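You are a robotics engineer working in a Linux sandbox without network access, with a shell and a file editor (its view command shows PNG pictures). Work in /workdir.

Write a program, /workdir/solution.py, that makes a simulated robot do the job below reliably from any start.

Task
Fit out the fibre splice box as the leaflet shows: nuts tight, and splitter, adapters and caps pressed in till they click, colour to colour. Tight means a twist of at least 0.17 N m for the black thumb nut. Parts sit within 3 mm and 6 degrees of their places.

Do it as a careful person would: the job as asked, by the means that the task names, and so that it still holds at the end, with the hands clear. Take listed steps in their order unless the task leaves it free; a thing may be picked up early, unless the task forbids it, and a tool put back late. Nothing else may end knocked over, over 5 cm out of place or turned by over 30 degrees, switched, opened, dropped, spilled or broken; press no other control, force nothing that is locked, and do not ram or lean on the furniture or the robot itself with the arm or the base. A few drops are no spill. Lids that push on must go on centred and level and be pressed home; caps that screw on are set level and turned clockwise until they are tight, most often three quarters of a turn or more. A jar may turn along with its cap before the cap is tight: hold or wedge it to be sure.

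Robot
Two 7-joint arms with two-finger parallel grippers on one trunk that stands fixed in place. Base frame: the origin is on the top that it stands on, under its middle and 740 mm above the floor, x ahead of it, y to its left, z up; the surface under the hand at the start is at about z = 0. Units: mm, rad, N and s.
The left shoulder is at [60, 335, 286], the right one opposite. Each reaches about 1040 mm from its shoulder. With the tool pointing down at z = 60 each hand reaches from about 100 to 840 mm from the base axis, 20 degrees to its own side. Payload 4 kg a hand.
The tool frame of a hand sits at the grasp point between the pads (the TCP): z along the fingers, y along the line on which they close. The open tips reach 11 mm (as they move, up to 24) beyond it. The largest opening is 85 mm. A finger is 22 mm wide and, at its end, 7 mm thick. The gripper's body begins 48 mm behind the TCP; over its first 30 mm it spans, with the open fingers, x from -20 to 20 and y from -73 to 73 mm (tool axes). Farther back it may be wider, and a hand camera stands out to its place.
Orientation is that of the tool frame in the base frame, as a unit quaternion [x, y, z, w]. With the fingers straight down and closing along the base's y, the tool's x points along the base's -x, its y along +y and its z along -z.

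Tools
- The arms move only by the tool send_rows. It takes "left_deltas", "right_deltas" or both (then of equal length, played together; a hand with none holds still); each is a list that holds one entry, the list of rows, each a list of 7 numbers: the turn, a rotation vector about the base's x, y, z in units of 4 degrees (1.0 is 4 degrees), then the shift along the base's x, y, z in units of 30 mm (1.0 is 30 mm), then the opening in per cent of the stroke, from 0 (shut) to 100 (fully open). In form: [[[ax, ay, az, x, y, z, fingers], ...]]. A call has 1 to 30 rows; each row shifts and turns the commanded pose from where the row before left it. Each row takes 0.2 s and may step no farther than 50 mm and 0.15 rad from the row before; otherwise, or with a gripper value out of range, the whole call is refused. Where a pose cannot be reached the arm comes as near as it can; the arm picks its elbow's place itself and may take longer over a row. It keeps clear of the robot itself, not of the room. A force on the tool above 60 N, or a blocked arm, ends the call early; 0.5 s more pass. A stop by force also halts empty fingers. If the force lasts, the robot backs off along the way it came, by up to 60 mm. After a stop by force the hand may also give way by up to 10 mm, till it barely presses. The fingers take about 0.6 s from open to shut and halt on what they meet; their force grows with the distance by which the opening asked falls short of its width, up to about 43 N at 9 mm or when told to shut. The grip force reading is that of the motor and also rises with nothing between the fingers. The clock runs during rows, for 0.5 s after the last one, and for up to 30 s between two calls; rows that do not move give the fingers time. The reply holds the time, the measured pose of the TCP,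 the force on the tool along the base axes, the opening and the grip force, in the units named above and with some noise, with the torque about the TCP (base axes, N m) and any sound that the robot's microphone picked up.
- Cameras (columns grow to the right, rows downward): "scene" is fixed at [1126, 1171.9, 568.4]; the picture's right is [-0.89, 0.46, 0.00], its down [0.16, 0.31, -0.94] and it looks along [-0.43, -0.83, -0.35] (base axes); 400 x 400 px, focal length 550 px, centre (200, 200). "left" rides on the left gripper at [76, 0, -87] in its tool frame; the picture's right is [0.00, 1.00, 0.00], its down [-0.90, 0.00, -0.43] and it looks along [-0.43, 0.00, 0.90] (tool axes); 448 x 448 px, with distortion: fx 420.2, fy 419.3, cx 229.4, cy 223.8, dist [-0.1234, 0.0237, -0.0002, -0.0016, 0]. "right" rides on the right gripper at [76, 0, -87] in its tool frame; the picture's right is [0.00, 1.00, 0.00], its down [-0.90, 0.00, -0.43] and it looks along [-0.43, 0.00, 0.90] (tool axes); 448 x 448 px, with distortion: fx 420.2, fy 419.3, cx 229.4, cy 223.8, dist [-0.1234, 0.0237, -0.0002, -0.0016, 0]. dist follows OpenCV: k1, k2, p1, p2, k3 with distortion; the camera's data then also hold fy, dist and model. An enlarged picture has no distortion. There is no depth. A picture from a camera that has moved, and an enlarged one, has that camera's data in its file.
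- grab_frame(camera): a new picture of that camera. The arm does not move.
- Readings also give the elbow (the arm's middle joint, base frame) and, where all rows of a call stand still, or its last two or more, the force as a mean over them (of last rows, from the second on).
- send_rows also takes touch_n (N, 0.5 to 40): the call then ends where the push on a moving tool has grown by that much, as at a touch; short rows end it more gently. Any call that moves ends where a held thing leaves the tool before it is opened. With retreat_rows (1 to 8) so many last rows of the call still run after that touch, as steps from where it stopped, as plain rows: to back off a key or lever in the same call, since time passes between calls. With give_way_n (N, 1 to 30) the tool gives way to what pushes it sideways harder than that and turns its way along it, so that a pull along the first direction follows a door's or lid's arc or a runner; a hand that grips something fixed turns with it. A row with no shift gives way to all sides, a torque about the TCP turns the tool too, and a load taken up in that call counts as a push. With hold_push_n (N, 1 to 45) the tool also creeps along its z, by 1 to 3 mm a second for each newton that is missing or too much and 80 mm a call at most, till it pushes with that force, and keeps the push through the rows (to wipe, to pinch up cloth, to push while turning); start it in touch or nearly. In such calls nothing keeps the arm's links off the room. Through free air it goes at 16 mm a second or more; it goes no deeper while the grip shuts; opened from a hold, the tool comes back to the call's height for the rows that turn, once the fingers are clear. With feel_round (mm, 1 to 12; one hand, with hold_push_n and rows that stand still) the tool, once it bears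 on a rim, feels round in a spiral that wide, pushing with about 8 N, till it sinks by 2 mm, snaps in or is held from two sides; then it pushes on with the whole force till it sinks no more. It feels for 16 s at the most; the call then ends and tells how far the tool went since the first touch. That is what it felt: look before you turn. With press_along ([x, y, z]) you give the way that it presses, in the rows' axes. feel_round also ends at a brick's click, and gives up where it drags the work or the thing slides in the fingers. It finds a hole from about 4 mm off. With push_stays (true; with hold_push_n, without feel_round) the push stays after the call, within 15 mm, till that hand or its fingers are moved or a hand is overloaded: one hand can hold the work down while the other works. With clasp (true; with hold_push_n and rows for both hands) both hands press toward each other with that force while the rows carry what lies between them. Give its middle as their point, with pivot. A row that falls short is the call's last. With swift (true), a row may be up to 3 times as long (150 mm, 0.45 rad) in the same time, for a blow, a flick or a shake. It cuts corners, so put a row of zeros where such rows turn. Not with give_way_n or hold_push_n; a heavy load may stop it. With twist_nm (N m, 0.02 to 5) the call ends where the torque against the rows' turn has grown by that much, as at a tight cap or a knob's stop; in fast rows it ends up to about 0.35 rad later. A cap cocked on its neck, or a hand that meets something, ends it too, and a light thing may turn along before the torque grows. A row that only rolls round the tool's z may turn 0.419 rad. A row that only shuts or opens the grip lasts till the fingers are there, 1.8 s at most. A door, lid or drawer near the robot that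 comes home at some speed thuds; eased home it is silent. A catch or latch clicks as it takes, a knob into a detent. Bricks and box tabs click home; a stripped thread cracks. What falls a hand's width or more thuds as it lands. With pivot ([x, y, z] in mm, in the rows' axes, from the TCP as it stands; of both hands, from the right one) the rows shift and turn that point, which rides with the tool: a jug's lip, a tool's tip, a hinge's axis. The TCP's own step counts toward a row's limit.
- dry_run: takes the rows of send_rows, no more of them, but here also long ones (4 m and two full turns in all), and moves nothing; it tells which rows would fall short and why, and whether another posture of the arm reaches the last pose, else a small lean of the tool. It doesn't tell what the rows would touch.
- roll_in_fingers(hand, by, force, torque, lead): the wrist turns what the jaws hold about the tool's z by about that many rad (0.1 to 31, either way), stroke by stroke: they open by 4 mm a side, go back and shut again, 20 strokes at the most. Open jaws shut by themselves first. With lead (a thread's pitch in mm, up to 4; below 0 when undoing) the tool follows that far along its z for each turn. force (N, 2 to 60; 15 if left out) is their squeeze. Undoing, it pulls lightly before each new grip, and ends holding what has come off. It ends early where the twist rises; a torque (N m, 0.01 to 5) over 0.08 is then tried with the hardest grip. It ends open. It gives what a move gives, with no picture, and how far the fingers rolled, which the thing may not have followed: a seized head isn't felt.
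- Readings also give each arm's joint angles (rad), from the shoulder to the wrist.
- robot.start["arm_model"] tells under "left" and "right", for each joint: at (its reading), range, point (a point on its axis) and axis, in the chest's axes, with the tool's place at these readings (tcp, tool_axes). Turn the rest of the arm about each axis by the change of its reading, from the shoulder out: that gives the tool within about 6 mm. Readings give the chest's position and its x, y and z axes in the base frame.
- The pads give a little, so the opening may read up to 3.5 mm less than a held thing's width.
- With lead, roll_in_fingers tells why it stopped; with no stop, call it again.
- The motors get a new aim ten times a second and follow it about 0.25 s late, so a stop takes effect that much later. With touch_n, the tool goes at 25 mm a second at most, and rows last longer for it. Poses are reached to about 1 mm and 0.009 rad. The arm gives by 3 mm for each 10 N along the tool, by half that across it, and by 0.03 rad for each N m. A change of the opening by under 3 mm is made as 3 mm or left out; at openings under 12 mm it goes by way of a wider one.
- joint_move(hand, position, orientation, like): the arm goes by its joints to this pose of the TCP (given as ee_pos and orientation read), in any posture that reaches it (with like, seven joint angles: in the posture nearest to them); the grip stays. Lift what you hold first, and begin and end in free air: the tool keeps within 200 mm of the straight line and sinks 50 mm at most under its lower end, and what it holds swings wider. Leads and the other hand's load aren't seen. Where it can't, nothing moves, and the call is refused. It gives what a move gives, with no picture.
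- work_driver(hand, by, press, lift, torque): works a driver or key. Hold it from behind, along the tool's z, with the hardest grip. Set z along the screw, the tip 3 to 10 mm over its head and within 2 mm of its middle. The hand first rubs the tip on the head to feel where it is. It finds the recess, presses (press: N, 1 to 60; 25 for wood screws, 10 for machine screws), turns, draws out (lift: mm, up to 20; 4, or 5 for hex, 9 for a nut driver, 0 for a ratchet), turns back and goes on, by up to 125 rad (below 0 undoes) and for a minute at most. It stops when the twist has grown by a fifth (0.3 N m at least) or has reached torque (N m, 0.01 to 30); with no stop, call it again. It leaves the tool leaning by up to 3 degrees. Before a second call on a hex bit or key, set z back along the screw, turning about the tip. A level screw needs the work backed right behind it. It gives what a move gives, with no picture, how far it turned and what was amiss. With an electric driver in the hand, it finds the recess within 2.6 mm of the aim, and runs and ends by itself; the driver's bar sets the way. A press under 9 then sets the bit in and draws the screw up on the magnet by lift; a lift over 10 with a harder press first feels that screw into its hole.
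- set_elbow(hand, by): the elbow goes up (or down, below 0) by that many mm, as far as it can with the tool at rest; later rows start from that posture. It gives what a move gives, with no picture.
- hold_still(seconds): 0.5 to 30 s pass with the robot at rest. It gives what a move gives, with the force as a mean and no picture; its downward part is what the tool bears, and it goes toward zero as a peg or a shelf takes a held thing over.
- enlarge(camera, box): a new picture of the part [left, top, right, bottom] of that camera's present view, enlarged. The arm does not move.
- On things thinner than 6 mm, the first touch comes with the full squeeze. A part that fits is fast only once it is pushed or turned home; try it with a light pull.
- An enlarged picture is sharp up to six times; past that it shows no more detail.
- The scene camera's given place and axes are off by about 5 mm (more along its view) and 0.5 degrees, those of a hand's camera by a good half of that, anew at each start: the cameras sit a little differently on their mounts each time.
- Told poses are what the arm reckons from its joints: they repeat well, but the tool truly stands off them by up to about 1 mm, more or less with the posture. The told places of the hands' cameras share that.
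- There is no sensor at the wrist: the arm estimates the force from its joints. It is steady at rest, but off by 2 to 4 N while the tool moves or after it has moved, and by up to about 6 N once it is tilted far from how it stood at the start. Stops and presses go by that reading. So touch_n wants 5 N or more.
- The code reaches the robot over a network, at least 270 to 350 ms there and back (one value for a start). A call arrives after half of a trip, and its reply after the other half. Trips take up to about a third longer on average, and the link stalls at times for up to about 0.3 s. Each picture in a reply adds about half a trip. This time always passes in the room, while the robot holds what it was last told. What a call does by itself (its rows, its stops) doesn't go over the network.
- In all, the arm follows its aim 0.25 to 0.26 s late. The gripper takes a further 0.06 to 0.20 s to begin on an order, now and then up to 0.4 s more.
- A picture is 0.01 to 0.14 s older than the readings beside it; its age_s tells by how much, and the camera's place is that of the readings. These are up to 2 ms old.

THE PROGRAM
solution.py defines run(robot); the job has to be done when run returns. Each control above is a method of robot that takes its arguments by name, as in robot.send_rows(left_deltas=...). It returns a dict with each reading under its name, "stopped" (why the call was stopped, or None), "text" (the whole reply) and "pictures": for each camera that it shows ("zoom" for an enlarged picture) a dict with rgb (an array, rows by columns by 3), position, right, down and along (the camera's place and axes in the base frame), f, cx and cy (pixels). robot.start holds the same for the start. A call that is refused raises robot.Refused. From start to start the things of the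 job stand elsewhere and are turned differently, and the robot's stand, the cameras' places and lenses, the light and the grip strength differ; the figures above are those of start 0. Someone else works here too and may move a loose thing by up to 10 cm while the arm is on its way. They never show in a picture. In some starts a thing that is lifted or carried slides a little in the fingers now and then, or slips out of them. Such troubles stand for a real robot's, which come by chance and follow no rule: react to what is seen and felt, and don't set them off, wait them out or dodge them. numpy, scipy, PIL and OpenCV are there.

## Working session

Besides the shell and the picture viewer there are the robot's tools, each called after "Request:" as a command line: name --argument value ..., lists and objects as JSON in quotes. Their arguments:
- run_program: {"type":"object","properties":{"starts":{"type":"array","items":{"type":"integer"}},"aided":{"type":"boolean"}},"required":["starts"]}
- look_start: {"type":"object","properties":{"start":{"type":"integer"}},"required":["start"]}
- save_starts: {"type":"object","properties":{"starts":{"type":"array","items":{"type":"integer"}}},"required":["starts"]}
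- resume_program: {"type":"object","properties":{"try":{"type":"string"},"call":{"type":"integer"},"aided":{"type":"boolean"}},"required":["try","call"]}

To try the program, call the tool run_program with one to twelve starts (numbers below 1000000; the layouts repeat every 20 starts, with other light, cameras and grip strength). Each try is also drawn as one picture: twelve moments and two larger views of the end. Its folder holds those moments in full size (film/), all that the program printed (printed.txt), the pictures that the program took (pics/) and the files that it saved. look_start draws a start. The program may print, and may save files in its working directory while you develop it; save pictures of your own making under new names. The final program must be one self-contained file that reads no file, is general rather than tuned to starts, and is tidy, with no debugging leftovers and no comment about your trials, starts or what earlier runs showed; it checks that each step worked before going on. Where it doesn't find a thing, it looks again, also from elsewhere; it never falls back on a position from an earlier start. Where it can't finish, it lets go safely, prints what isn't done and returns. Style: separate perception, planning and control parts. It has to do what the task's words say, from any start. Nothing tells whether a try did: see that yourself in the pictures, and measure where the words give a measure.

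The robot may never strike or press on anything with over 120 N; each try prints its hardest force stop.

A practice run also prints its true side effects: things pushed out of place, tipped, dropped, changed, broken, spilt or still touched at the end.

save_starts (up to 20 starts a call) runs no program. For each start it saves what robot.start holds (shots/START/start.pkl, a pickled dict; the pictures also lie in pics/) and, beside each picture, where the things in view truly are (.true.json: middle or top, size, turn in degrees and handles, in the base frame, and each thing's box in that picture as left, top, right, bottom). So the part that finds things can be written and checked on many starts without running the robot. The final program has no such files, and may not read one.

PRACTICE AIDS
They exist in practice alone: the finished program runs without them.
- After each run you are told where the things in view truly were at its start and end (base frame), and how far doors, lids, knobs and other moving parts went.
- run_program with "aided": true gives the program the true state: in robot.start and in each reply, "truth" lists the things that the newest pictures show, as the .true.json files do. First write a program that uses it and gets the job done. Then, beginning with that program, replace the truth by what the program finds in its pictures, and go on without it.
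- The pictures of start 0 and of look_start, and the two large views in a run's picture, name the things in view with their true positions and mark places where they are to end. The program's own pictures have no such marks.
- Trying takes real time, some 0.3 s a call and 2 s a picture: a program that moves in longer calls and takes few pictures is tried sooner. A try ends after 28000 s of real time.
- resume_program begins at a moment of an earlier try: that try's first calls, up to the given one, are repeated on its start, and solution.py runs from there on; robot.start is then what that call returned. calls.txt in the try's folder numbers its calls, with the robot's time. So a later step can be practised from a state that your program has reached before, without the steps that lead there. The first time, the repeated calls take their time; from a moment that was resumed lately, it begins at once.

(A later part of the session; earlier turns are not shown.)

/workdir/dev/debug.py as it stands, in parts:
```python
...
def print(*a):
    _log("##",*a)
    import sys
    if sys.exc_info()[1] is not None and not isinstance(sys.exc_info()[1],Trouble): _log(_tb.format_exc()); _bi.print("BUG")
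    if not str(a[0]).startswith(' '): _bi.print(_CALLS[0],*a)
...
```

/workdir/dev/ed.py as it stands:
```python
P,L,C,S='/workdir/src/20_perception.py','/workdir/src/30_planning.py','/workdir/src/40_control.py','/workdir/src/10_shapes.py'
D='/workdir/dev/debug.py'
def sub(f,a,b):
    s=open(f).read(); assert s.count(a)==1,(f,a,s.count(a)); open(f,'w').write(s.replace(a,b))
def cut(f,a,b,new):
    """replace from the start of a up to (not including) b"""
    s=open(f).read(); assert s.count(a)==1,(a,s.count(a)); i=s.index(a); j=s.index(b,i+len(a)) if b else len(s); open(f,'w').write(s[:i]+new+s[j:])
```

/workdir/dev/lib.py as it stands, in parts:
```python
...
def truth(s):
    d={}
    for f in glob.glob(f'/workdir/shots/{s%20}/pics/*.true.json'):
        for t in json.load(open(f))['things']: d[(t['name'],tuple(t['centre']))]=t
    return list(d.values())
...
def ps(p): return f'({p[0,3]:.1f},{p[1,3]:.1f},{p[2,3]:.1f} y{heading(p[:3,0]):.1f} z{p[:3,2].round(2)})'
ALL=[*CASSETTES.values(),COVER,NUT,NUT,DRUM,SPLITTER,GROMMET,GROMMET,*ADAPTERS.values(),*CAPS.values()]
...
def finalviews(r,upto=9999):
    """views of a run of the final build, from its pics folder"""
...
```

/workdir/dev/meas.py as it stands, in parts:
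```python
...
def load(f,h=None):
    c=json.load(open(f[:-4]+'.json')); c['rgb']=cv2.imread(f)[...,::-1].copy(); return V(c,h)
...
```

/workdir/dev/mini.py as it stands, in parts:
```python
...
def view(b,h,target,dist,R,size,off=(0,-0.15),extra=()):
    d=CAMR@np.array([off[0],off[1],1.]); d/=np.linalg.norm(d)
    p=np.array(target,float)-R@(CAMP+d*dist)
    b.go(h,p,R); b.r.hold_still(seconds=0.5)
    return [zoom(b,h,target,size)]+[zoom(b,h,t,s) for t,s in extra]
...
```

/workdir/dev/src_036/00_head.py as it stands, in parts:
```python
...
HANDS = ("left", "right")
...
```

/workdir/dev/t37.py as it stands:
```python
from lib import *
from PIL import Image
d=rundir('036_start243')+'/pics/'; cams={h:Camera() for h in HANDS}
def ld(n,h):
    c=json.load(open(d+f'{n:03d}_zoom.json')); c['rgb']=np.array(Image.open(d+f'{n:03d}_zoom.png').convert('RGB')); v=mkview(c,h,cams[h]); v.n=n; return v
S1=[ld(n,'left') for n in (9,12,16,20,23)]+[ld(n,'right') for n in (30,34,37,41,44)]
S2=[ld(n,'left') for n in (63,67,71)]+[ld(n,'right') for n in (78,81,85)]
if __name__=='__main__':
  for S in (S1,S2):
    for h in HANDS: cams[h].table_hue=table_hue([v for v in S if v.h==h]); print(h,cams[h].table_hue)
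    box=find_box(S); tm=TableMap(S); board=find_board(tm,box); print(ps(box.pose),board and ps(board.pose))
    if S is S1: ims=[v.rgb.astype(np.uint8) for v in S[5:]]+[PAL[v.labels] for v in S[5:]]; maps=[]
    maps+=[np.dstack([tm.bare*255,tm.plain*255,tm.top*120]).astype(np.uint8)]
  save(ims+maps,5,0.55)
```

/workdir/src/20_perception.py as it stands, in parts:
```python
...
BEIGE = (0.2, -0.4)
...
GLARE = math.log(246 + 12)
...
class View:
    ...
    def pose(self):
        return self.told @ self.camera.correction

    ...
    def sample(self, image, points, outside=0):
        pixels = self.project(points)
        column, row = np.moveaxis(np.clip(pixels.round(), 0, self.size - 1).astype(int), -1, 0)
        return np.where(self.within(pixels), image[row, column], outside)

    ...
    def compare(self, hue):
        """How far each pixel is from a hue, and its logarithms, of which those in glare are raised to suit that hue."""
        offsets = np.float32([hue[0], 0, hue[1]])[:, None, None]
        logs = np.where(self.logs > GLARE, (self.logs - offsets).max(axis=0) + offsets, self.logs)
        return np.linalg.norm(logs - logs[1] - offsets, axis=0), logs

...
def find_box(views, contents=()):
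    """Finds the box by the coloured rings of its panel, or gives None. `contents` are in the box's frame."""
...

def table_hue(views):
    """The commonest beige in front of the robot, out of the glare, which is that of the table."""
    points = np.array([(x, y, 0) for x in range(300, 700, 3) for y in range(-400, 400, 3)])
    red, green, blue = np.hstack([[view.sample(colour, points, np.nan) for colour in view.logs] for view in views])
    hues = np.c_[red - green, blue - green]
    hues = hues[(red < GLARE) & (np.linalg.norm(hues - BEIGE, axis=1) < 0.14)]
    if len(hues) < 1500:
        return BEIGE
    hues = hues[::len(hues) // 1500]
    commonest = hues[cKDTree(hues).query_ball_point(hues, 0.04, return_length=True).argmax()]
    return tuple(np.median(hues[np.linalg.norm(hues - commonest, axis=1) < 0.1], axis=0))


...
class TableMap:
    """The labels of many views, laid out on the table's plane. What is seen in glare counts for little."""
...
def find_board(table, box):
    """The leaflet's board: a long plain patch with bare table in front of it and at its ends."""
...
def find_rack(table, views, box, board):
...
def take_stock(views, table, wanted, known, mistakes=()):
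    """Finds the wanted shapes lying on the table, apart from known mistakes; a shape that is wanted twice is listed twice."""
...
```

```bash
cd /workdir; sed -n 205,470p src/40_control.py
```

```text
        width, self.shape, self.grip = self.grip.width, None, None
        self.set_opening(width + play)

    # ---- Looking ----

    def look(self, points=None):
        """A view of the camera's whole field, or enlarged to these points."""
        size = self.lens["rgb"].shape[0]
        box = [0, 0, size, size]
        if points is not None:
            local = apply(inverse(self.pose @ self.mount @ self.camera.correction), points)
            flat = local[:, :2] / np.maximum(local[:, 2:], 1)
            flat *= 1 + self.lens.get("dist", [0])[0] * np.minimum((flat ** 2).sum(axis=1, keepdims=True), 1)
            pixels = flat * self.lens["f"] + (self.lens["cx"], self.lens["cy"])
            side = int(np.clip(np.ptp(pixels, axis=0).max(), 80, size))
            left, top = np.clip((pixels.min(axis=0) + pixels.max(axis=0) - side) / 2, 0, size - side).astype(int).tolist()
            box = [left, top, left + side, top + side]
        return View(self.robot.enlarge(camera=self.hand, box=box)["pictures"]["zoom"], self.camera, self.body)

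    def measure_held(self, tolerance=2.2):
        """Finds where the part sits in the fingers, which has to be about where it was thought to sit."""
        thing = fit_held(self.look(around(self.held, 12)), self.held, self.pose)
        if thing is None or has_slid(self.held, thing, tolerance):
            raise Trouble(f"the {self.shape.name} has slid in the fingers")
        self.grip = replace(self.grip, tool=inverse(thing.pose) @ self.pose)


class Bench:
    """The two arms, what is known of the things on the table, and the moves that find them."""

    # Places and headings for a look over the table, as for the left hand; each survey takes the next set.
    SURVEYS = (((390, 100, 180), (340, 30, 90), (590, 30, 90), (600, 300, 90), (450, 330, 150)),
               ((330, 230, 200), (420, 120, 130), (520, 0, 60), (660, 130, 90), (560, 400, 120), (360, 400, 170)))

    def __init__(self, robot):
        readings = dict(robot.start)
        self.arms = {hand: Arm(robot, readings, hand) for hand in HANDS}
        self.reaches = {hand: arm.reach for hand, arm in self.arms.items()}
        self.surveys = itertools.cycle(self.SURVEYS)
        self.box = self.table = None
        self.fixtures, self.stock = [], []
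        self.mistakes = []  # parts that were taken to lie where something else lies
        self.fitted = []    # in the box's frame

    def other(self, arm):
        return next(other for other in self.arms.values() if other is not arm)

    def contents(self):
        return [item.at(self.box.pose @ item.pose) for item in self.fitted]

    def known(self):
        return [self.box, *self.contents(), *self.fixtures]

    def things(self, without=None):
        return [thing for thing in self.known() + self.stock if thing is not without]

    def room(self, without=None):
        return Room(self.things(without))

    # ---- Getting about ----

    def route(self, arm, goal, opening=None, beside=False, then=()):
        """A way to a pose in free air from which the arm can go on through the poses `then`, or None.

        Unless the hands are to meet, the other one first makes room."""
        other = self.other(arm)
        if not beside and distance(other.pose, self.parking(other)) > 20:
            self.park(other)
        carried = [gripper(np.eye(4), max(arm.gap, opening or 0))]
        if arm.shape:
            carried.append(Thing(arm.shape, inverse(arm.grip.tool)))
        things = [other.body] + (self.things() if self.box else [])
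        ways = routes(arm.reach, arm.aim, arm.reading("joint angles")[6] * arm.reach.side, goal, carried, Room(things),
                      CARRYING_SHIFT if arm.shape else ROW_SHIFT)
        return next((poses for poses in itertools.islice(ways, 4) if arm.can_follow([*poses, *then])), None)

    def try_travel(self, arm, goal, opening=None, beside=False, then=()):
        poses = self.route(arm, goal, opening, beside, then)
        if poses:
            arm.opening = opening or arm.opening
            arm.follow(poses + [goal])
        return bool(poses)

    def travel(self, arm, goal, opening=None, beside=False):
        if not self.try_travel(arm, goal, opening, beside):
            raise Trouble(f"the {arm.hand} hand found no way to {goal[:3, 3].round()}")

    @staticmethod
    def parking(arm):
        return fingers_down(470, 480 * arm.reach.side, 320, 120 * arm.reach.side)

    def back_out(self, arm):
        """Takes a hand that is hemmed in back along the way it came, until it has a way on to its parking place."""
        trail = list(arm.trail)
        while trail and not self.route(arm, self.parking(arm), beside=True):
            self.try_travel(arm, trail.pop(), beside=True)

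    def park(self, arm):
        self.back_out(arm)
        self.travel(arm, self.parking(arm), beside=True)
        if arm.flipped and not arm.shape:
            arm.move(raised(arm.aim, 80))
            arm.unflip()
            self.travel(arm, self.parking(arm), beside=True)

    def straighten(self):
        for arm in self.arms.values():
            if arm.flipped:
                self.park(arm)

    # ---- Looking ----

    def view_from(self, arm, pose, thing=None):
        """A list with the view from a pose, enlarged to the thing if one is given. It is empty if there is no such view."""
        if thing and in_sight((pose @ arm.mount)[:3, 3], apply(thing.pose, thing.shape.corners), self.known()).mean() < 0.3:
            return []
        return [arm.look(thing and around(thing, 16))] if self.try_travel(arm, pose, FULL_GAP) else []

    def survey(self, wanted):
        """Looks over the whole table for the box, the fixtures and the wanted shapes."""
        for arm in self.arms.values() if self.box is None else ():
            arm.move(at_height(arm.aim, 340), ROW_SHIFT)
        self.straighten()
        places = next(self.surveys)
        views = [view for arm in self.arms.values() for x, y, yaw in places
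                 for view in self.view_from(arm, fingers_down(x, y * arm.reach.side, 340, yaw * arm.reach.side))]
        for arm in self.arms.values():
            own = [view for view in views if view.camera is arm.camera]
            if own:
                arm.camera.table_hue = table_hue(own)
        box = find_box(views, self.fitted)
        if box is None:
            raise Trouble("the box was not found")
        self.box = box
        if self.table is None:
            self.learn_bench(views)
        self.stock = take_stock(views, TableMap(views), wanted, self.known(), self.mistakes)

    def learn_bench(self, views):
        """Finds the fixtures in the first survey, and sets the cameras right by the box."""
        board = find_board(TableMap(views), self.box)
        if board is None:
            self.box = None
            raise Trouble("the leaflet's board was not found")
        self.fixtures = [board]
        for arm in reversed(self.arms.values()):
            self.calibrate(arm)
        self.table = TableMap(views)
        board = find_board(self.table, self.box) or board
        self.fixtures = [thing for thing in (board, find_rack(self.table, views, self.box, board)) if thing]

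    def calibrate(self, arm):
        (x, y), side = self.box.pose[:2, 3], arm.reach.side
        views = [view for dx, dy, z, yaw in ((40, 50, 190, 70), (40, -50, 190, 70), (0, 0, 160, 160), (20, 0, 190, 250))
                 for view in self.view_from(arm, fingers_down(x + dx, y + dy * side, z, yaw * side))]
        box = learn_mount(arm.camera, views, self.box)
        if box is None:
            raise Trouble(f"the {arm.hand} camera did not see the box well")
        self.box = box

    def look_round(self, place, thing=None):
        """Up to three views of a place from different sides."""
        views = []
        for arm in sorted(self.arms.values(), key=lambda arm: arm.reach.crossing(shift(*place))):
            tried = []
            for pose in viewpoints(arm.reach, place):
                new = all(angle_between(pose[:3, 0], view.gripper.pose[:3, 0]) > 55 for view in views) \
                    and all(distance(pose, other) > 70 or angle_between(pose[:3, 0], other[:3, 0]) > 30 for other in tried)
                if new and len(views) < 3 and len(tried) < 6:
                    views += self.view_from(arm, pose, thing)
                    tried.append(pose)
        return views

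    def search(self, shape, place):
        """Looks for a part round about a place, and puts it back into the stock if it is there."""
        views, others = self.look_round(place), self.things()
        lying = next(iter(take_stock(views, self.table, [shape], others, self.mistakes)), None)
        found = reconsider(views, lying, Thing(shape, shift(*place[:2], 20)), others, 160)
        if found:
            self.stock.append(found)

    def inspect(self, arm, tool, thing):
        """Looks closely at a part from both sides of a grip; gives it as it is seen, or None."""
        behind = backed(tool, LOOK_BACK)
        sides = sorted((behind @ shift(0, aside, 0) for aside in (35, -35)), key=partial(distance, arm.pose))
        views = [view for pose in sides for view in self.view_from(arm, pose, thing)]
        views = views or self.view_from(arm, behind, thing) or self.look_round(thing.pose[:3, 3], thing)
        lying = None if thing.seen_in else recognise(views, thing, self.known())
        return reconsider(views, lying, thing, self.things(without=thing), 20)

    def measure_box(self, view, covers):
        """The box as this view shows it, with the errors of its camera."""
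        others = self.contents() + covers
        box, support = fit([view], self.box, slack((3, 3, 0.7), (0.1, 0.1, 1)), others=others, reaches=(2.5, 1.5, 0.8, 0.5, 0.3))
        if support < 0.5:
            raise Lost(self.box, "is not where it was")
        self.box = box.at(levelled(box.pose))
        return box


class Job(Bench):
    """The moves that fit the parts."""

    def __init__(self, robot):
        super().__init__(robot)
        self.steps = leaflet()     # those still to do
        self.spoilt = []    # picks that have failed in the present step
        self.begun = False  # whether the present step's part may have been left in its place

    # ---- Fetching a part ----

    def choose_pick(self, thing, step, room):
        """The best way to pick the thing up that the arm can follow and that has not failed before, or None."""
        poses = {hand: arm.aim for hand, arm in self.arms.items()}
        refused = []
        for pick in picks(thing, self.box.pose @ step.seat, self.reaches, room, poses):
            if len(refused) < 12 and not any(pick.resembles(other, 18) for other in self.spoilt + refused):
                if self.route(self.arms[pick.hand], backed(pick.tool, LOOK_BACK), FULL_GAP, then=[pick.tool, raised(pick.tool, LIFT)]):
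                    return pick
                refused.append(pick)
        return None

    def sight(self, thing, step):
        """Looks at the thing from close by, until a pick has been planned from where it was looked at."""
        looked = None
        for _ in range(4):
            pick = self.choose_pick(thing, step, self.room(without=thing))
            if looked and (pick is None or pick.resembles(looked, 50)):
                break
            looked = pick or self.choose_pick(thing, step, Room(self.fixtures))
            if looked is None:
                break
            seen = self.inspect(self.arms[looked.hand], looked.tool, thing)
            if seen is None:
                raise Lost(thing, "is not where it was")
            if seen.shape is not thing.shape:
                self.mistakes.append(thing)
                self.stock[self.stock.index(thing)] = seen
                raise Trouble(f"what looked like a {thing.shape.name} is a {seen.shape.name}")
            thing.pose = seen.pose
        if pick is None or len(self.spoilt) > 2:
            self.spoilt.clear()
            if looked:
                self.drag_free(thing)
            raise Lost(thing, "could not be taken hold of where it lay")
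        return pick

    def drag_free(self, thing):
        """Slides a part away from what is around it, with the shut fingers pressed on its top."""
        for hand, tool, step in itertools.islice(drags(thing, self.reaches, self.room(without=thing)), 5):
            arm = self.arms[hand]
            if self.try_travel(arm, backed(tool, LOOK_BACK), then=[tool]):
                arm.set_opening(0)
                arm.move(backed(tool, 20))
                arm.feel(line(arm.aim, tool, 3) + line(tool, raised(tool, -5), 2), 6)
                pressed = raised(arm.aim, -5.5)
                arm.send([pressed] * 2 + line(pressed, shift(*step) @ pressed, 3), touch_n=20)
                arm.move(raised(arm.aim, 6), 2)
                return

    def pick_up(self, step):
        self.straighten()
        thing = min(self.in_stock(step.shape), key=lambda thing: distance(thing.pose, self.box.pose @ step.seat))
        pick = self.sight(thing, step)
        arm = self.arms[pick.hand]
        self.spoilt.append(pick)
```

```bash
cd /workdir; sed -n 470,760p src/40_control.py; cat dev/debug.py
```

```text
        self.spoilt.append(pick)
        self.travel(arm, backed(pick.tool, NEAR), pick.opening)
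        arm.move(backed(pick.tool, 28))
        if arm.feel(line(arm.aim, pick.tool, 4.5)) or not arm.take(thing, pick.grip):
            raise Lost(thing, "did not come between the fingers")
        self.stock.remove(thing)
        if not pick.grip.makeshift:
            arm.measure_held(6)
        aside = way_out(self.room(), [arm.held, arm.body])
        if aside.any():
            arm.move(shift(*aside[:2], 3) @ arm.aim, 5)
        arm.move(raised(arm.aim, LIFT), 20)
        self.spoilt.clear()
        return arm

    def offer(self, giver, taker):
        """Brings the two hands together for a handover; gives the grip that the taker is to use, or None."""
        room = self.room()
        places = meeting_places(self.table, room, giver.reach)
        for grip in handover_grips(giver.shape, giver.grip):
            for pose in itertools.islice(handover_poses(giver.reach, taker.reach, room, places, giver.grip, grip), 3):
                if self.try_travel(giver, pose @ giver.grip.tool) and \
                        self.try_travel(taker, backed(pose @ grip.tool, 70), FULL_GAP, beside=True):
                    return grip
        return None

    def hand_over(self, giver):
        """Passes the part to the other hand, which takes it from its top; gives the arm that then holds it."""
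        taker = self.other(giver)
        for _ in range(2):
            grip = self.offer(giver, taker)
            if grip is None:
                break
            giver.measure_held()
            view = taker.look(around(giver.held, 9))
            guess = sweep(view, giver.held, slack((2.5, 2.5, 0), (0, 0, 0)), 0.7, taker.pose[:3, :3], [giver.body])[0]
            thing, _ = fit([view], guess, slack((1, 1, 1), (0.7, 0.7, 0.7)), others=[giver.body], reaches=(1.5, 1, 0.6, 0.4))
            thing = face_up([view], thing, [giver.body])
            if thing.pose[:3, 2] @ giver.held.pose[:3, 2] < 0:
                giver.grip = giver.grip.turned(UPSIDE_DOWN)
            if angle_between((thing.pose @ grip.tool)[:3, 2], taker.aim[:3, 2]) > 20:
                continue
            taker.opening = grip.width + 10
            taker.move(backed(thing.pose @ grip.tool, 28))
            if taker.feel(line(taker.aim, thing.pose @ grip.tool, 4.5)) or not taker.take(thing, grip):
                taker.move(backed(taker.aim, 70))
                giver.send([giver.aim])
                continue
            giver.let_go(14)
            giver.move(backed(giver.aim, 80))
            taker.measure_held(6)
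            return taker
        return giver

    def set_down(self, arm):
        """Sets the held part down on a free piece of the table, or else on whatever is under where it was taken."""
        self.back_out(arm)
        room, shape = self.room(), arm.shape
        poses = settings_down(arm.reach, room, free_places(self.table, room, arm.reach), shape, arm.grip)
        for pose in (*itertools.islice(poses, 8), arm.taken_from):
            tool = pose @ arm.grip.tool
            tool = raised(tool, max(0, 2 - lowest(gripper(tool, arm.grip.width))))
            if self.try_travel(arm, raised(tool, LIFT), then=[tool]):
                arm.move(raised(tool, 20))
                arm.feel(line(arm.aim, raised(tool, -3 - lowest(Thing(shape, pose))), 2.5), 6)
                self.stock.append(arm.held)
                arm.let_go(12)
                arm.withdraw(arm.aim[2, 3] + LIFT)
                return
        raise Trouble(f"there is no room to set the {shape.name} down")

    def placings(self, arm, step):
        return placings(arm.reach, self.room(), self.box.pose @ step.seat, arm.shape, arm.grip)

    def fetch(self, step):
        """Gives the arm that holds the step's part ready to go in."""
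        for _ in range(4):
            arm = self.pick_up(step)
            if not any(self.placings(arm, step)):
                arm = self.hand_over(arm)
            if any(self.placings(arm, step)):
                return arm
            self.set_down(arm)
        raise Trouble(f"the {step.shape.name} could not be turned the right way")

    # ---- Fitting a part ----

    def line_up(self, arm, step):
        """Brings the held part over its place, looks at both, and gives the tool's pose for the part on its seat."""
        for _, tool in itertools.islice(self.placings(arm, step), 4):
            seat = inverse(self.box.pose) @ tool @ inverse(arm.grip.tool)
            if self.try_travel(arm, at_height(tool, LOOK_HEIGHT), then=[tool]):
                arm.measure_held()
                goal = self.measure_box(arm.look(), [arm.held]).pose @ seat @ arm.grip.tool
                if arm.grip.lets_in(arm.shape):
                    return goal
                break
        raise Trouble(f"the {step.shape.name} could not be brought over its place")

    @staticmethod
    def insert(arm, goal, step):
        """Lowers the held part into its place, and presses it if that is its way; tells whether it has gone in."""
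        for aside in ((0, 0), (1, 0), (-1, 0), (0, 1), (0, -1), (1, 1), (-1, -1), (1, -1), (-1, 1)):
            target = shift(*aside, 0) @ goal
            arm.move(raised(target, step.entry + 4))
            for touch in (TOUCH, 1.5 * TOUCH):
                if not arm.feel(descent(target, step, arm.aim[2, 3] - goal[2, 3]), touch):
                    return False
                if arm.pose[2, 3] - goal[2, 3] < step.inside:
                    if step.fixing == "press":
                        arm.press(goal[2, 3] - 1.5)
                    return step.fixing != "press" or arm.snapped or arm.pose[2, 3] - goal[2, 3] < 2.5
                target = shift(*(goal - arm.pose)[:2, 3], 0) @ target
        return False

    @staticmethod
    def roll(arm, step, angle, torque):
        """Turns the nut between the fingers; gives how far it went and whether it got tight."""
        reply = arm.call("roll_in_fingers", hand=arm.hand, by=angle, force=30, torque=torque, lead=THREAD)
        arm.aim, arm.opening = arm.pose, max(arm.gap, 36)
        if "nothing" in reply["text"]:
            raise Lost(Thing(NUT, arm.pose), "left the fingers")
        arm.move(at_height(arm.aim, (step.seat @ GRIPS["nut"][0].tool)[2, 3] + 2.5))
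        return reply["fingers rolled"], "twist" in reply["text"]

    def screw_down(self, arm, step):
        """Turns the nut on its stud until it is tight; tells whether it ran down the whole thread."""
        arm.shape, arm.grip, turned = None, None, 0
        for _ in range(5):
            angle, tight = self.roll(arm, step, 15, TWISTS[0])
            turned += angle
            if tight:
                self.roll(arm, step, 0.5, TWISTS[1])
                return turned * THREAD / math.tau > step.tight - 1
        raise Trouble("the thumb nut does not get tight")

    def has_snapped(self):
        return any(arm.snapped for arm in self.arms.values())

    def press_on_top(self, arm, step):
        """Touches a part's top with the shut fingers and pushes it home if need be; tells whether it is home."""
        top = max(solid.bounds[1][2] for solid in step.shape.solids if solid.bounds[0][1] < 0 < solid.bounds[1][1])
        goal = fingers_down(*apply(self.box.pose @ step.seat, (0, 0, top + finger_reach(0))), heading(-arm.aim[:3, 0]))
        arm.move(raised(goal, step.entry + 25))
        arm.set_opening(0)
        met = arm.feel(descent(goal, step, step.entry + 25)) and arm.pose[2, 3] - goal[2, 3] < step.inside + 1
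        if met and step.fixing == "press":
            arm.press(goal[2, 3] - 3)
        home = met and abs(arm.pose[2, 3] - goal[2, 3]) < (3.5 if step.fixing == "lay" else 2)
        arm.move(raised(goal, step.entry + 25))
        return home

    def sees_in_place(self, arm, step, heights=(0,)):
        """Whether the hand's camera shows the part on its seat, or at one of these heights above it."""
        arm.withdraw(max(LOOK_HEIGHT, step.seat[2, 3] + 105))
        view = arm.look()
        box = self.measure_box(view, [Thing(step.shape, self.box.pose @ step.seat)])
        others = [box] + [item.at(box.pose @ item.pose) for item in self.fitted]
        return any(is_on_seat(view, Thing(step.shape, raised(box.pose @ step.seat, height)), others) for height in heights)

    def finish(self, arm, step):
        """Fixes and lets go of a part that is in its place, and makes sure of it by ear, eye or touch."""
        if step.fixing == "screw":
            fast = self.screw_down(arm, step)
        else:
            fast = arm.shape and (self.has_snapped() or step.fixing != "press")
        if arm.shape:
            arm.let_go()
        if not (fast and self.sees_in_place(arm, step)) and not self.press_on_top(arm, step):
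            raise Lost(Thing(step.shape, self.box.pose @ step.seat), "is not on its seat")
        if step.fixing == "press" and not self.has_snapped():
            self.begun = False
            raise Lost(Thing(step.shape, self.box.pose @ step.seat), "did not click")

    def put(self, arm, step):
        self.begun = True
        for _ in range(2):
            goal = self.line_up(arm, step)
            if self.insert(arm, goal, step):
                self.finish(arm, step)
                return
            arm.move(at_height(arm.aim, LOOK_HEIGHT))
        raise Trouble(f"the {step.shape.name} does not go in")

    def take_up(self, step):
        """Finishes with a part that has been left in its place; tells whether there was one."""
        grip, seat = GRIPS[step.shape.kind][0], self.box.pose @ step.seat
        for arm in sorted(self.arms.values(), key=lambda arm: arm.reach.crossing(seat)):
            for _, tool in itertools.islice(placings(arm.reach, self.room(), seat, step.shape, grip), 3):
                if self.try_travel(arm, at_height(tool, LOOK_HEIGHT), grip.width + 12, then=[tool]):
                    if not self.sees_in_place(arm, step, np.arange(0, step.tight + 3, 3)):
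                        return False
                    goal = self.box.pose @ inverse(seat @ inverse(step.seat)) @ tool
                    if step.fixing == "screw":
                        arm.move(raised(goal, step.entry + 15))
                        arm.feel(line(arm.aim, raised(goal, 3), 4.5))
                    self.finish(arm, step)
                    return True
        return False

    # ---- The whole job ----

    def recover(self):
        """Draws both hands back into free air, and sets down whatever they hold."""
        for arm in sorted(self.arms.values(), key=lambda arm: arm.shape is not None):
            arm.raise_elbow()
            arm.withdraw(LOOK_HEIGHT)
            if arm.shape:
                self.set_down(arm)

    def start_over(self):
        self.begun = False
        for arm in self.arms.values():
            arm.snapped = False

    def in_stock(self, shape):
        return [thing for thing in self.stock if thing.shape is shape]

    def has_all(self, shape):
        return len(self.in_stock(shape)) >= sum(step.shape is shape for step in self.steps)

    def attempt(self, step, trouble, afresh):
        """Gets over the last trouble, if there was one, and tries the step."""
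        lost = getattr(trouble, "thing", None)
        if trouble:
            self.stock = [thing for thing in self.stock if thing is not lost]
            self.recover()
        if afresh or self.table is None or (lost and lost.shape is BOX):
            self.survey([step.shape for step in self.steps])
        if self.begun and self.take_up(step):
            return
        self.start_over()
        if lost and lost.shape is not BOX and not self.has_all(lost.shape):
            self.search(lost.shape, lost.pose[:3, 3])
        if not self.has_all(step.shape) and not afresh:
            self.survey([step.shape for step in self.steps])
        if not self.has_all(step.shape):
            self.search(step.shape, self.box.pose[:3, 3])
        if not self.in_stock(step.shape):
            raise Trouble(f"the {step.shape.name} was not found")
        self.put(self.fetch(step), step)

    def work(self):
        """Does the steps in their order, and gives up when one of them has failed too often."""
        trouble, failures = None, 0
        while self.steps and failures < PATIENCE:
            try:
                self.attempt(self.steps[0], trouble, afresh=failures % 3 == 2)
            except (Trouble, ArithmeticError, ValueError, cv2.error) as error:
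                print(f"Trying again: {error}.")
                trouble, failures = error, failures + 1
            else:
                step = self.steps.pop(0)
                self.fitted.append(Thing(step.shape, step.seat))
                self.spoilt, self.begun, trouble, failures = [], False, None, 0

    def leave(self):
        """Lets go of whatever is held, and takes the hands away from the work."""
        for action in (self.recover, *(partial(self.park, arm) for arm in self.arms.values())):
            try:
                action()
            except Trouble as error:
                print(f"While leaving: {error}.")


def run(robot):
    job = Job(robot)
    job.work()
    job.leave()
    print("Not done: " + ", ".join(step.shape.name for step in job.steps) if job.steps else "The splice box is fitted out.")

# ---- dev only ----
import pickle as _pk, time as _tm, traceback as _tb, builtins as _bi
_LOG=open('log.txt','w'); _CALLS=[0]; _CAP=[2000]; _T0=_tm.time()
np.set_printoptions(precision=2,suppress=True,linewidth=200)
def _log(*a): _bi.print(*a,file=_LOG,flush=True)
def print(*a):
    _log("##",*a)
    import sys
    if sys.exc_info()[1] is not None and not isinstance(sys.exc_info()[1],Trouble): _log(_tb.format_exc()); _bi.print("BUG")
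    if not str(a[0]).startswith(' '): _bi.print(_CALLS[0],*a)
def _ps(p): return f'({p[0,3]:.1f},{p[1,3]:.1f},{p[2,3]:.1f} y{heading(p[:3,0]):.1f} z{p[:3,2].round(2)})'
_TRUE=[]
def _true(t,far=150):
    if not _TRUE: return ''
    T=_TRUE[0]; T=T['things'] if isinstance(T,dict) else T
    w=t.shape.name.split()
    return [('TRUE',x['centre'],x['yaw'],x.get('tilt')) for x in T if all(a in x['name'] for a in w) and np.linalg.norm(np.subtract(x['centre'],t.pose[:3,3]))<far]
class _Proxy:
    def __init__(s,r): s._r=r; s.start=r.start; s.Refused=r.Refused
    def __getattr__(s,name):
        def f(**k):
            _CALLS[0]+=1
            if _CALLS[0]>_CAP[0] or _tm.time()-_T0>5000: raise RuntimeError('dev cap')
            r=getattr(s._r,name)(**k)
            if 'truth' in r: _TRUE[:]=[r['truth']]
            if name=='enlarge': return r
            if name=='dry_run':
                if 'every row' not in r['text']: _log(_CALLS[0],'dry',r['text'])
                return r
            if name=='roll_in_fingers' and 'fingers rolled' not in r: _log('KEYS',list(r)); r['fingers rolled']=float(r['text'].split('fingers rolled:')[1].split()[0])
            h=k.get('hand') or ('left' if 'left_deltas' in k else 'right')
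            extra=[l for l in r['text'].split('\n') if not l.startswith(('left_','right_','chest','clock','truth')) and 'joints allow' not in l]
            n=len(k[h+'_deltas'][0]) if h+'_deltas' in k else name
            _log(_CALLS[0],f"{r['clock']:.0f}s",h[0],n,{a:b for a,b in k.items() if 'deltas' not in a and a!='hand'} or '',r[h+'_ee_pos'],'F',r[h+'_wrist_force'],'gap',r[h+'_finger_gap'],r[h+'_grip_force'],*extra,*(['Q',r[h+'_joint angles']] if min(r[h+'_joint angles'][1],r[h+'_joint angles'][5])<0.1 or name=='joint_move' else []))
            return r
        return f
_send=Arm.send
def _send2(self,poses,*a,**k):
    r=_send(self,poses,*a,**k); e=untwist(self.pose@inverse(poses[-1])); _log('      err',(self.pose-poses[-1])[:3,3].round(1),np.degrees(e[3:]).round(1),'elbow',self.reading('elbow').round(),'sag',round(self.reach.elbow_height(self.pose)-self.reading('elbow')[2]),'lean',round(angle_between(self.pose[:3,2],-Z)),'link',_link(self)); return r
_BOARD=[]
def _link(arm):
    if not _BOARD: return 999
    e,w=arm.reading('elbow'),apply(arm.pose,(0,0,-arm.reach.hand))
    return round(_BOARD[-1].query(np.r_[np.linspace(arm.reach.shoulder,e,20),np.linspace(e,w,20)])[0].min())
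Arm.send=_send2
_look=Arm.look
def _look2(self,points=None):
    v=_look(self,points); v.n=_CALLS[0]
    _pk.dump(dict(rgb=cv2.imencode('.jpg',v.rgb.astype(np.uint8),[cv2.IMWRITE_JPEG_QUALITY,98,cv2.IMWRITE_JPEG_SAMPLING_FACTOR,cv2.IMWRITE_JPEG_SAMPLING_FACTOR_444])[1],told=v.told,f=v.focal,c=v.centre,cor=v.camera.correction,hue=v.camera.table_hue,tool=v.gripper.pose,gap=self.grip.width-1 if self.grip else self.gap,hand=self.hand),_VF); _pk.dump(v.n,_VF); _VF.flush()
    return v
_VF=open('views.pk','wb'); Arm.look=_look2
_FF=open('fits.pk','wb')
def _wrap(name,show):
    g=globals()[name]
    def f(*a,**k):
        r=g(*a,**k); show(r,*a,**k); return r
    globals()[name]=f
def _rec(tag,views,before,after,others=()):
    _pk.dump((tag,[v.n for v in views],before.shape.name,before.pose,after.pose if after else None,[(t.shape.name,t.pose) for t in others]),_FF); _FF.flush()
def _d(a,b,axes):
    e=untwist(inverse(frame(axes,a.pose[:3,3]))@b.pose@inverse(a.pose)@frame(axes,a.pose[:3,3])); return f'{e[:3].round(1)} {np.degrees(e[3:]).round(1)}'
def _s1(r,views,t,known,*a): _log('   recognise',[v.n for v in views],t.shape.name,t.pose[:3,3].round(1),r and _ps(r.pose),_true(t)); _rec('rec',views,t,r,known)
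def _s4(r,views,shape,known,place,reach,g):
    rival=g[0]
    t=Thing(shape,shift(*place)); _log('   fallen',[v.n for v in views],shape.name,place.round(),reach,rival and _ps(rival.pose),'->',r and _ps(r.pose),_true(t,400)); _rec(f'fallen{reach}',views,t,r,known)
_wrap('find_fallen',_s4)
_wrap('find_board',lambda r,*a: r and _BOARD.append(cKDTree(Room([r]).points)))
def _s2(r,v,t,tool,*a): _log('   held',v.n,r and _d(t,r,tool[:3,:3]),r and f'moved {distance(t.pose,r.pose):.1f} {angle_between(t.pose[:3,2],r.pose[:3,2]):.1f}',r and _ps(r.pose),_true(t)); _rec('held',[v],t,r)
def _s3(r,*a): _log('   stock',[v.n for v in a[0]],len(r),[(t.shape.name,t.pose[:3,3].round().tolist()) for t in r]); _pk.dump([(t.shape.name,t.pose) for t in list(r)+list(a[3])],open(f'stock{_CALLS[0]}.pk','wb'))
_wrap('recognise',_s1); _wrap('fit_held',_s2); _wrap('take_stock',_s3)
_wrap('learn_mount',lambda r,c,*a:_log('   camera',untwist(c.correction)*[1,1,1,57.3,57.3,57.3],r and _ps(r.pose)))
_fit=fit
def fit(views,thing,*a,**k):
    r=_fit(views,thing,*a,**k); who=_tb.extract_stack(limit=2)[0].name
    if who=='<genexpr>': who=_tb.extract_stack(limit=3)[0].name+'*'
    if who in('measure_box','hand_over','fit_held','fit_held*','is_on_seat'):
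        _log('     fit',who,views[0].n,_d(thing,r[0],np.eye(3)),f'support {r[1]:.2f}',f'like {likeness(views[0],r[0]):.2f}' if who[0] in 'hi' else '')
        if who[:3]!='fit': _rec(who,views,thing,r[0],k.get('others',()))
    return r
_run=run
def run(robot):
    t=_tm.time()
    try: _run(_Proxy(robot))
    except Exception: _log(_tb.format_exc()); _bi.print(_tb.format_exc()[-600:])
    _log('real',round(_tm.time()-t),'cpu',round(_tm.process_time()))
_put=Job.put
def _put2(self,arm,step):
    _put(self,arm,step); print('  DONE',step.shape.name,round(float(arm.readings['clock'])))
Job.put=_put2
_drag=Job.drag_free
def _drag2(self,thing):
    d=next(drags(thing,self.reaches,self.room(without=thing)),None); _log('## DRAG',thing.shape.name,_ps(thing.pose),'box',apply(inverse(self.box.pose),thing.pose[:3,3]).round(),d and (d[0],_ps(d[1]),d[2].round())); _drag(self,thing)
Job.drag_free=_drag2
_sight=Job.sight
def _sight2(self,thing,step):
    p=_sight(self,thing,step); _log('   pick',p.hand,'MAKESHIFT'*p.grip.makeshift,'w',p.grip.width,'play',p.opening-p.grip.width,'cost',round(p.grip.cost,1),_ps(p.tool)); return p
Job.sight=_sight2
```

```bash
cd /workdir/dev; cat > t42.py <<'E'
from t37 import *
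points = np.array([(x, y, 0) for x in range(300, 700, 5) for y in range(-400, 400, 5)])
def stat(S):
    red, green, blue = np.hstack([[view.sample(colour, points, np.nan) for colour in view.logs] for view in S])
    hues = np.c_[red - green, blue - green]; vis=~np.isnan(red)
    ok=(red < GLARE) & (np.linalg.norm(hues - BEIGE, axis=1) < 0.14)
    return vis.sum(), round(ok.sum()/vis.sum(),2), 'Rclip',round((red>GLARE).sum()/vis.sum(),2),'Gclip',round((green>GLARE).sum()/vis.sum(),2), np.round(table_hue(S),2)
for S in (S1[:5],S1[5:],S2[:3],S2[3:]): print('243',*stat(S))
for r in ('036_start250','036_start240','036_start241'):
    V,cams=finalviews(r,50)
    for h in HANDS: print(r,h,*stat([v for v in V.values() if v.h==h][:5]))
for r in glob.glob('/workdir/runs/*start161')+glob.glob('/workdir/runs/*start176'):
    V,cams=finalviews(r.split('/')[-1],50)
    for h in HANDS: print(r,h,*stat([v for v in V.values() if v.h==h][:5]))
E
python3 t42.py
```

```text
243 22267 0.71 Rclip 0.04 Gclip 0.0 [ 0.18 -0.4 ]
243 22677 0.05 Rclip 0.66 Gclip 0.62 [ 0.17 -0.3 ]
243 14108 0.75 Rclip 0.02 Gclip 0.0 [ 0.18 -0.4 ]
243 14445 0.02 Rclip 0.67 Gclip 0.65 [ 0.2 -0.4]
036_start250 left 22275 0.76 Rclip 0.0 Gclip 0.0 [ 0.18 -0.41]
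Traceback (most recent call last):
  File "/workdir/dev/t42.py", line 11, in <module>
    for h in HANDS: print(r,h,*stat([v for v in V.values() if v.h==h][:5]))
                               ~~~~^^^^^^^^^^^^^^^^^^^^^^^^^^^^^^^^^^^^^^^
  File "/workdir/dev/t42.py", line 4, in stat
    red, green, blue = np.hstack([[view.sample(colour, points, np.nan) for colour in view.logs] for view in S])
                       ~~~~~~~~~^^^^^^^^^^^^^^^^^^^^^^^^^^^^^^^^^^^^^^^^^^^^^^^^^^^^^^^^^^^^^^^^^^^^^^^^^^^^^^^
    return _nx.concatenate(arrs, 1, dtype=dtype, casting=casting)
           ~~~~~~~~~~~~~~~^^^^^^^^^^^^^^^^^^^^^^^^^^^^^^^^^^^^^^^
ValueError: need at least one array to concatenate
```

```bash
cd /workdir/runs/036_start250; ls; head -20 calls.txt | cut -c1-200; cat pics/009_zoom.json; ls pics | wc -l; du -sh /workdir/runs; df -h /workdir | tail -1
```

```text
calls.txt
film
film.png
pics
printed.txt
solution.py
1 1.1 s send_rows
2 2.6 s send_rows
3 3.1 s dry_run
4 7.6 s send_rows
5 9.7 s send_rows
6 18.6 s joint_move
7 18.9 s dry_run
8 20.7 s send_rows
9 21.1 s dry_run
10 25.5 s send_rows
11 26.0 s dry_run
12 29.1 s send_rows
13 29.4 s enlarge
14 30.0 s dry_run
15 33.7 s send_rows
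16 34.0 s enlarge
17 34.6 s dry_run
18 37.1 s send_rows
19 37.5 s enlarge
20 38.0 s dry_run
314
6.2G	/workdir/runs
/dev/vda        252G  8.1G   74G  10% /cat: pics/009_zoom.json: No such file or directory
```

```bash
cd /workdir/runs/036_start250; cat pics/013_zoom.json; echo; python3 - <<'E'
import json,glob
for f in sorted(glob.glob('pics/0*_zoom.json'))[:24]:
    c=json.load(open(f)); print(f,c['f'],c['cx'],c['cy'],c['position'])
E
```

```text
pics/016_zoom.json 389.3 228.7 223.6 [465.3, 100.4, 425.5]
pics/020_zoom.json 389.3 228.7 223.6 [340.4, -45.3, 425.9]
pics/023_zoom.json 389.3 228.7 223.6 [589.6, -45.7, 426.0]
pics/027_zoom.json 389.3 228.7 223.6 [599.5, 224.1, 426.1]
pics/030_zoom.json 389.3 228.7 223.6 [515.7, 292.6, 425.9]
pics/038_zoom.json 389.3 228.7 223.6 [466.0, -98.5, 426.2]
pics/041_zoom.json 389.3 228.7 223.6 [338.4, 45.1, 425.6]
pics/045_zoom.json 389.3 228.7 223.6 [588.6, 46.5, 426.0]
pics/049_zoom.json 389.3 228.7 223.6 [598.6, -224.0, 426.1]
pics/052_zoom.json 389.3 228.7 223.6 [515.3, -290.7, 425.5]
pics/056_zoom.json 389.3 228.7 223.6 [568.3, 20.1, 276.5]
pics/060_zoom.json 389.3 228.7 223.6 [568.0, 119.3, 275.7]
pics/063_zoom.json 389.3 228.7 223.6 [626.2, 25.5, 245.8]
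pics/067_zoom.json 389.3 228.7 223.6 [603.5, -73.3, 275.4]
pics/075_zoom.json 389.3 228.7 223.6 [568.6, -25.0, 275.9]
pics/079_zoom.json 389.3 228.7 223.6 [567.6, -124.6, 277.0]
pics/082_zoom.json 389.3 228.7 223.6 [625.6, -29.1, 246.9]
pics/086_zoom.json 389.3 228.7 223.6 [599.3, 67.7, 276.3]
pics/095_zoom.json 444.6 197.7 255.3 [514.0, -176.8, 193.8]
pics/098_zoom.json 445.0 261.2 255.3 [584.1, -175.7, 193.5]cat: pics/013_zoom.json: No such file or directory
```

```bash
cd /workdir/dev; cat > e.py <<'E'
from ed import *
cut(P,'def table_hue(views):','    commonest = hues[','''def table_hue(views):
    """The commonest hue in front of the robot, which is that of the table."""
    points = np.array([(x, y, 0) for x in range(300, 700, 10) for y in range(-400, 400, 10)])
    red, green, blue = np.hstack([[view.sample(colour, points, np.nan) for colour in view.compare(BEIGE)[1]] for view in views])
    hues = np.c_[red - green, blue - green][~np.isnan(red)]
''')
E
python3 e.py; python3 t37.py
```

```text
left (np.float32(0.18298411), np.float32(-0.4007523))
right (np.float32(0.19999981), np.float32(-0.4000001))
(492.2,-16.8,0.0 y89.9 z[0. 0. 1.]) (303.0,11.0,0.0 y-3.5 z[0. 0. 1.])
left (np.float32(0.18246698), np.float32(-0.40228128))
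right (np.float32(0.19999981), np.float32(-0.4000001))
(493.4,-18.7,0.0 y89.9 z[0. 0. 1.]) (303.0,8.0,0.0 y-6.5 z[0. 0. 1.])
```

View /workdir/pics/z.png

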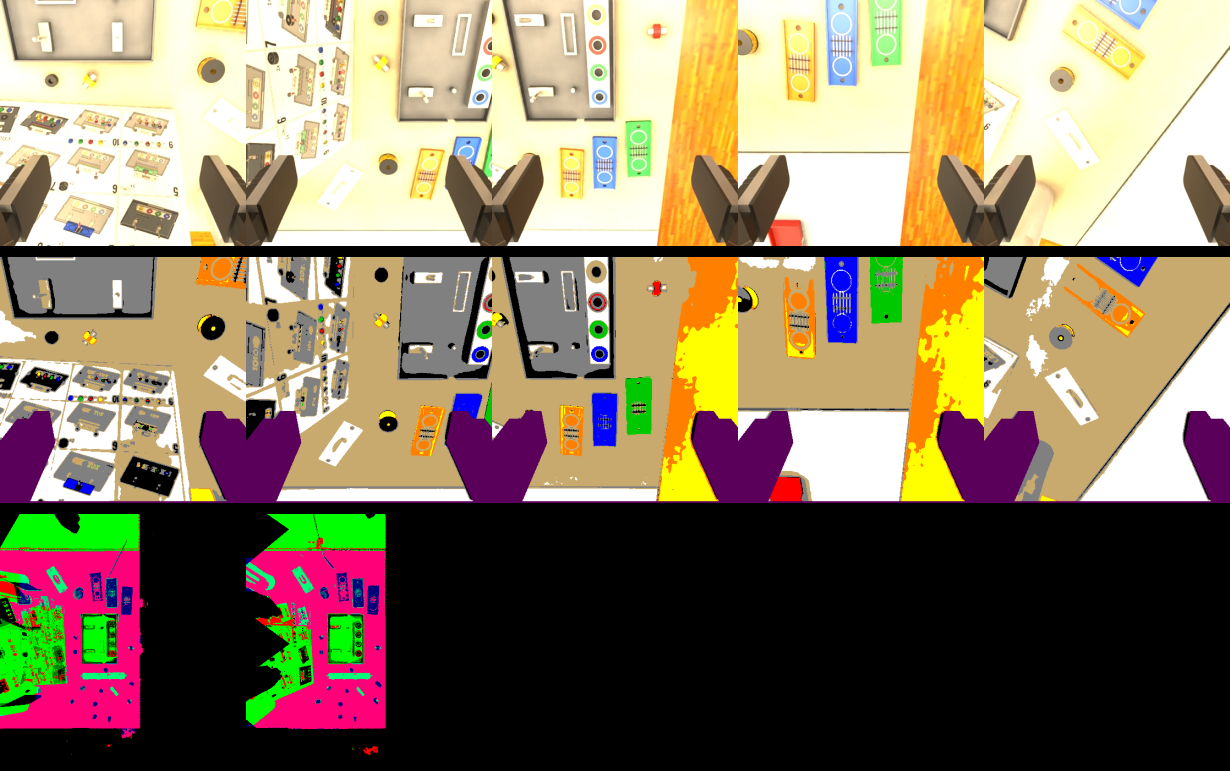

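```bash
cd /workdir/dev; cat > t42.py <<'E'
from t37 import *
T=truth(243)
for S in (S1,S2):
    for h in HANDS: cams[h].table_hue=table_hue([v for v in S if v.h==h])
    box=find_box(S); tm=TableMap(S); board=find_board(tm,box); rack=find_rack(tm,S,box,board)
    st=take_stock(S,tm,ALL,[box,board]+[rack]*bool(rack)); print(len(st),len(ALL),rack and ps(rack.pose))
    for t in st:
        c=[(np.linalg.norm(np.subtract(x['centre'],t.pose[:3,3])).round(),x['name']) for x in T]
        print('  ',t.shape.name,t.pose[:3,3].round(),min(c))
print([(x['name'],x['centre'],x.get('yaw')) for x in T if 'leaf' in x['name']])
E
python3 t42.py; cat t24.py; python3 - <<'E'
import json,glob
for f in sorted(glob.glob('/workdir/runs/036_start243/pics/*_zoom.json'))[16:60]:
    c=json.load(open(f)); print(f[-13:-10],c['f'],c['position'],end=' | ')
E
```

```text
18 18 (511.8,180.8,-0.0 y-0.6 z[0. 0. 1.])
   thumb nut [362.  50.   7.] (np.float64(79.0), 'yellow bulkhead adapter')
   thumb nut [468. 328.   7.] (np.float64(72.0), 'red sealing cap')
   green cap [495. 265.   8.] (np.float64(5.0), 'green sealing cap')
   blue cap [343. 321.   8.] (np.float64(4.0), 'blue sealing cap')
   splitter [571. 259.   7.] (np.float64(74.0), 'green sealing cap')
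   blue adapter [406. 247.  12.] (np.float64(7.0), 'blue bulkhead adapter')
   red cap [461. 401.   8.] (np.float64(3.0), 'red sealing cap')
   grommet [545. 412.  13.] (np.float64(4.0), 'cable grommet')
   blue cassette [ 558. -266.    6.] (np.float64(3.0), 'blue splice cassette')
   grommet [666. 225.  13.] (np.float64(5.0), 'cable grommet')
   green adapter [652. 316.  12.] (np.float64(2.0), 'green bulkhead adapter')
   cover [ 259. -342.    2.] (np.float64(7.0), 'cassette cover')
   green cassette [ 637. -229.    6.] (np.float64(1.0), 'green splice cassette')
   yellow cap [520. 146.   9.] (np.float64(1.0), 'yellow sealing cap')
   drum [ 380. -261.   13.] (np.float64(2.0), 'slack fibre drum')
   red adapter [660.  27.  12.] (np.float64(2.0), 'red bulkhead adapter')
   orange cassette [ 476. -300.    6.] (np.float64(2.0), 'orange splice cassette')
   yellow adapter [356. -26.  12.] (np.float64(5.0), 'yellow bulkhead adapter')
17 18 (513.6,183.2,-0.0 y-0.1 z[0. 0. 1.])
   thumb nut [463. 331.   7.] (np.float64(68.0), 'red sealing cap')
   thumb nut [358.  49.   7.] (np.float64(79.0), 'yellow bulkhead adapter')
   green cap [498. 266.   8.] (np.float64(6.0), 'green sealing cap')
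   drum [ 379. -260.   13.] (np.float64(2.0), 'slack fibre drum')
   splitter [567. 262.   7.] (np.float64(70.0), 'green sealing cap')
   red cap [464. 403.   8.] (np.float64(4.0), 'red sealing cap')
   blue cap [346. 321.   8.] (np.float64(5.0), 'blue sealing cap')
   red adapter [659.  26.  12.] (np.float64(0.0), 'red bulkhead adapter')
   blue adapter [401. 246.  12.] (np.float64(3.0), 'blue bulkhead adapter')
   grommet [542. 416.  13.] (np.float64(4.0), 'cable grommet')
   blue cassette [ 558. -266.    6.] (np.float64(3.0), 'blue splice cassette')
   cover [ 258. -343.    2.] (np.float64(7.0), 'cassette cover')
   green cassette [ 635. -227.    6.] (np.float64(4.0), 'green splice cassette')
   orange cassette [ 476. -300.    6.] (np.float64(2.0), 'orange splice cassette')
   green adapter [647. 308.  13.] (np.float64(8.0), 'green bulkhead adapter')
   grommet [665. 214.  13.] (np.float64(7.0), 'cable grommet')
   yellow adapter [360. -25.  12.] (np.float64(4.0), 'yellow bulkhead adapter')
[]
import os; os.environ['OMP_NUM_THREADS']=os.environ['OPENBLAS_NUM_THREADS']='1'
from lib import *
cv2.setNumThreads(1)
from multiprocessing import Pool
def one(r):
    V=loadviews(r); out=[]; n=0; L={l.split()[1]:l for l in open(rundir(r)+'/log.txt') if l.startswith('   held')}
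    for tag,ns,a,b,o in loadfits(r):
        if tag=='held':
            v=V[ns[0]]; c=fit_held(v,a,v.gripper.pose); n+=1; del v.rgb
            if (b is None)!=(c is None) or (b and distance(b.pose,c.pose)>1.2):
                d=lambda t:t and (v.gripper.pose[:3,:3].T@(t.pose-a.pose)[:3,3]).round(1)
                l=L[str(ns[0])]; T=eval(l[l.rindex(" [('T"):]) if "[('T" in l else None
                out.append(f'{r} {ns} {a.shape.name} {d(b)} -> {d(c)} true {T and d(a.at(shift(*T[0][1])@shift(*-7*(a.shape is COVER)*a.pose[:3,2])))}')
    return n,out
with Pool(2) as p:
    N=0
    for n,o in p.imap(one,[os.path.basename(d) for a in sys.argv[1:] for d in sorted(glob.glob(f'/workdir/runs/{a}*'))]):
        N+=n
        for x in o: print(x,flush=True)
print(N)
078 389.3 [468.7, -60.8, 426.8] | 081 389.3 [481.1, 65.1, 426.3] | 085 389.3 [596.9, -333.8, 426.6] | 089 389.3 [506.1, 2.9, 276.3] | 092 389.3 [506.3, 102.1, 276.5] | 096 389.3 [564.6, 8.2, 246.2] | 099 389.3 [541.9, -89.9, 276.7] | 108 389.3 [505.0, -40.7, 277.0] | 111 389.3 [504.9, -140.1, 276.8] | 115 389.3 [562.7, -45.0, 246.2] | 118 389.3 [538.4, 52.4, 276.1] | 126 456.6 [524.2, -191.3, 192.9] | 130 455.8 [594.8, -193.9, 193.6] | 138 389.3 [559.3, -192.2, 108.1] | 143 389.3 [437.9, 55.5, 210.7] | 144 389.3 [437.9, 55.5, 210.7] | 152 389.3 [437.4, 57.8, 216.8] | 163 389.3 [466.6, 101.1, 425.6] | 166 389.3 [339.6, -46.0, 425.7] | 170 389.3 [589.5, -46.0, 425.4] | 173 389.3 [600.2, 224.3, 426.3] | 176 389.3 [515.3, 291.0, 425.9] | 183 389.3 [466.2, -97.9, 425.6] | 186 389.3 [339.3, 46.5, 425.0] | 189 389.3 [589.1, 45.7, 425.8] | 192 389.3 [598.9, -223.5, 426.6] | 196 389.3 [514.9, -290.7, 425.5] | 201 389.3 [589.1, -54.5, 326.1] | 204 389.3 [407.3, 47.3, 325.8] | 207 389.3 [570.1, 48.8, 326.1] | 215 389.3 [467.8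, 62.1, 426.4] | 218 389.3 [481.2, -65.3, 425.6] | 221 389.3 [597.7, 333.7, 426.0] | 227 389.3 [467.1, -60.7, 425.7] | 230 389.3 [481.4, 64.8, 425.8] | 234 389.3 [596.5, -334.1, 426.1] | 238 389.3 [588.7, -55.5, 326.0] | 241 389.3 [407.4, 47.1, 326.4] | 244 389.3 [569.7, 48.7, 326.4] | 251 389.3 [465.4, 100.3, 426.8] | 254 389.3 [339.4, -46.0, 425.5] | 257 389.3 [589.8, -46.0, 425.6] | 260 389.3 [599.5, 224.2, 425.4] | 263 389.3 [515.3, 292.4, 425.9] | 
```

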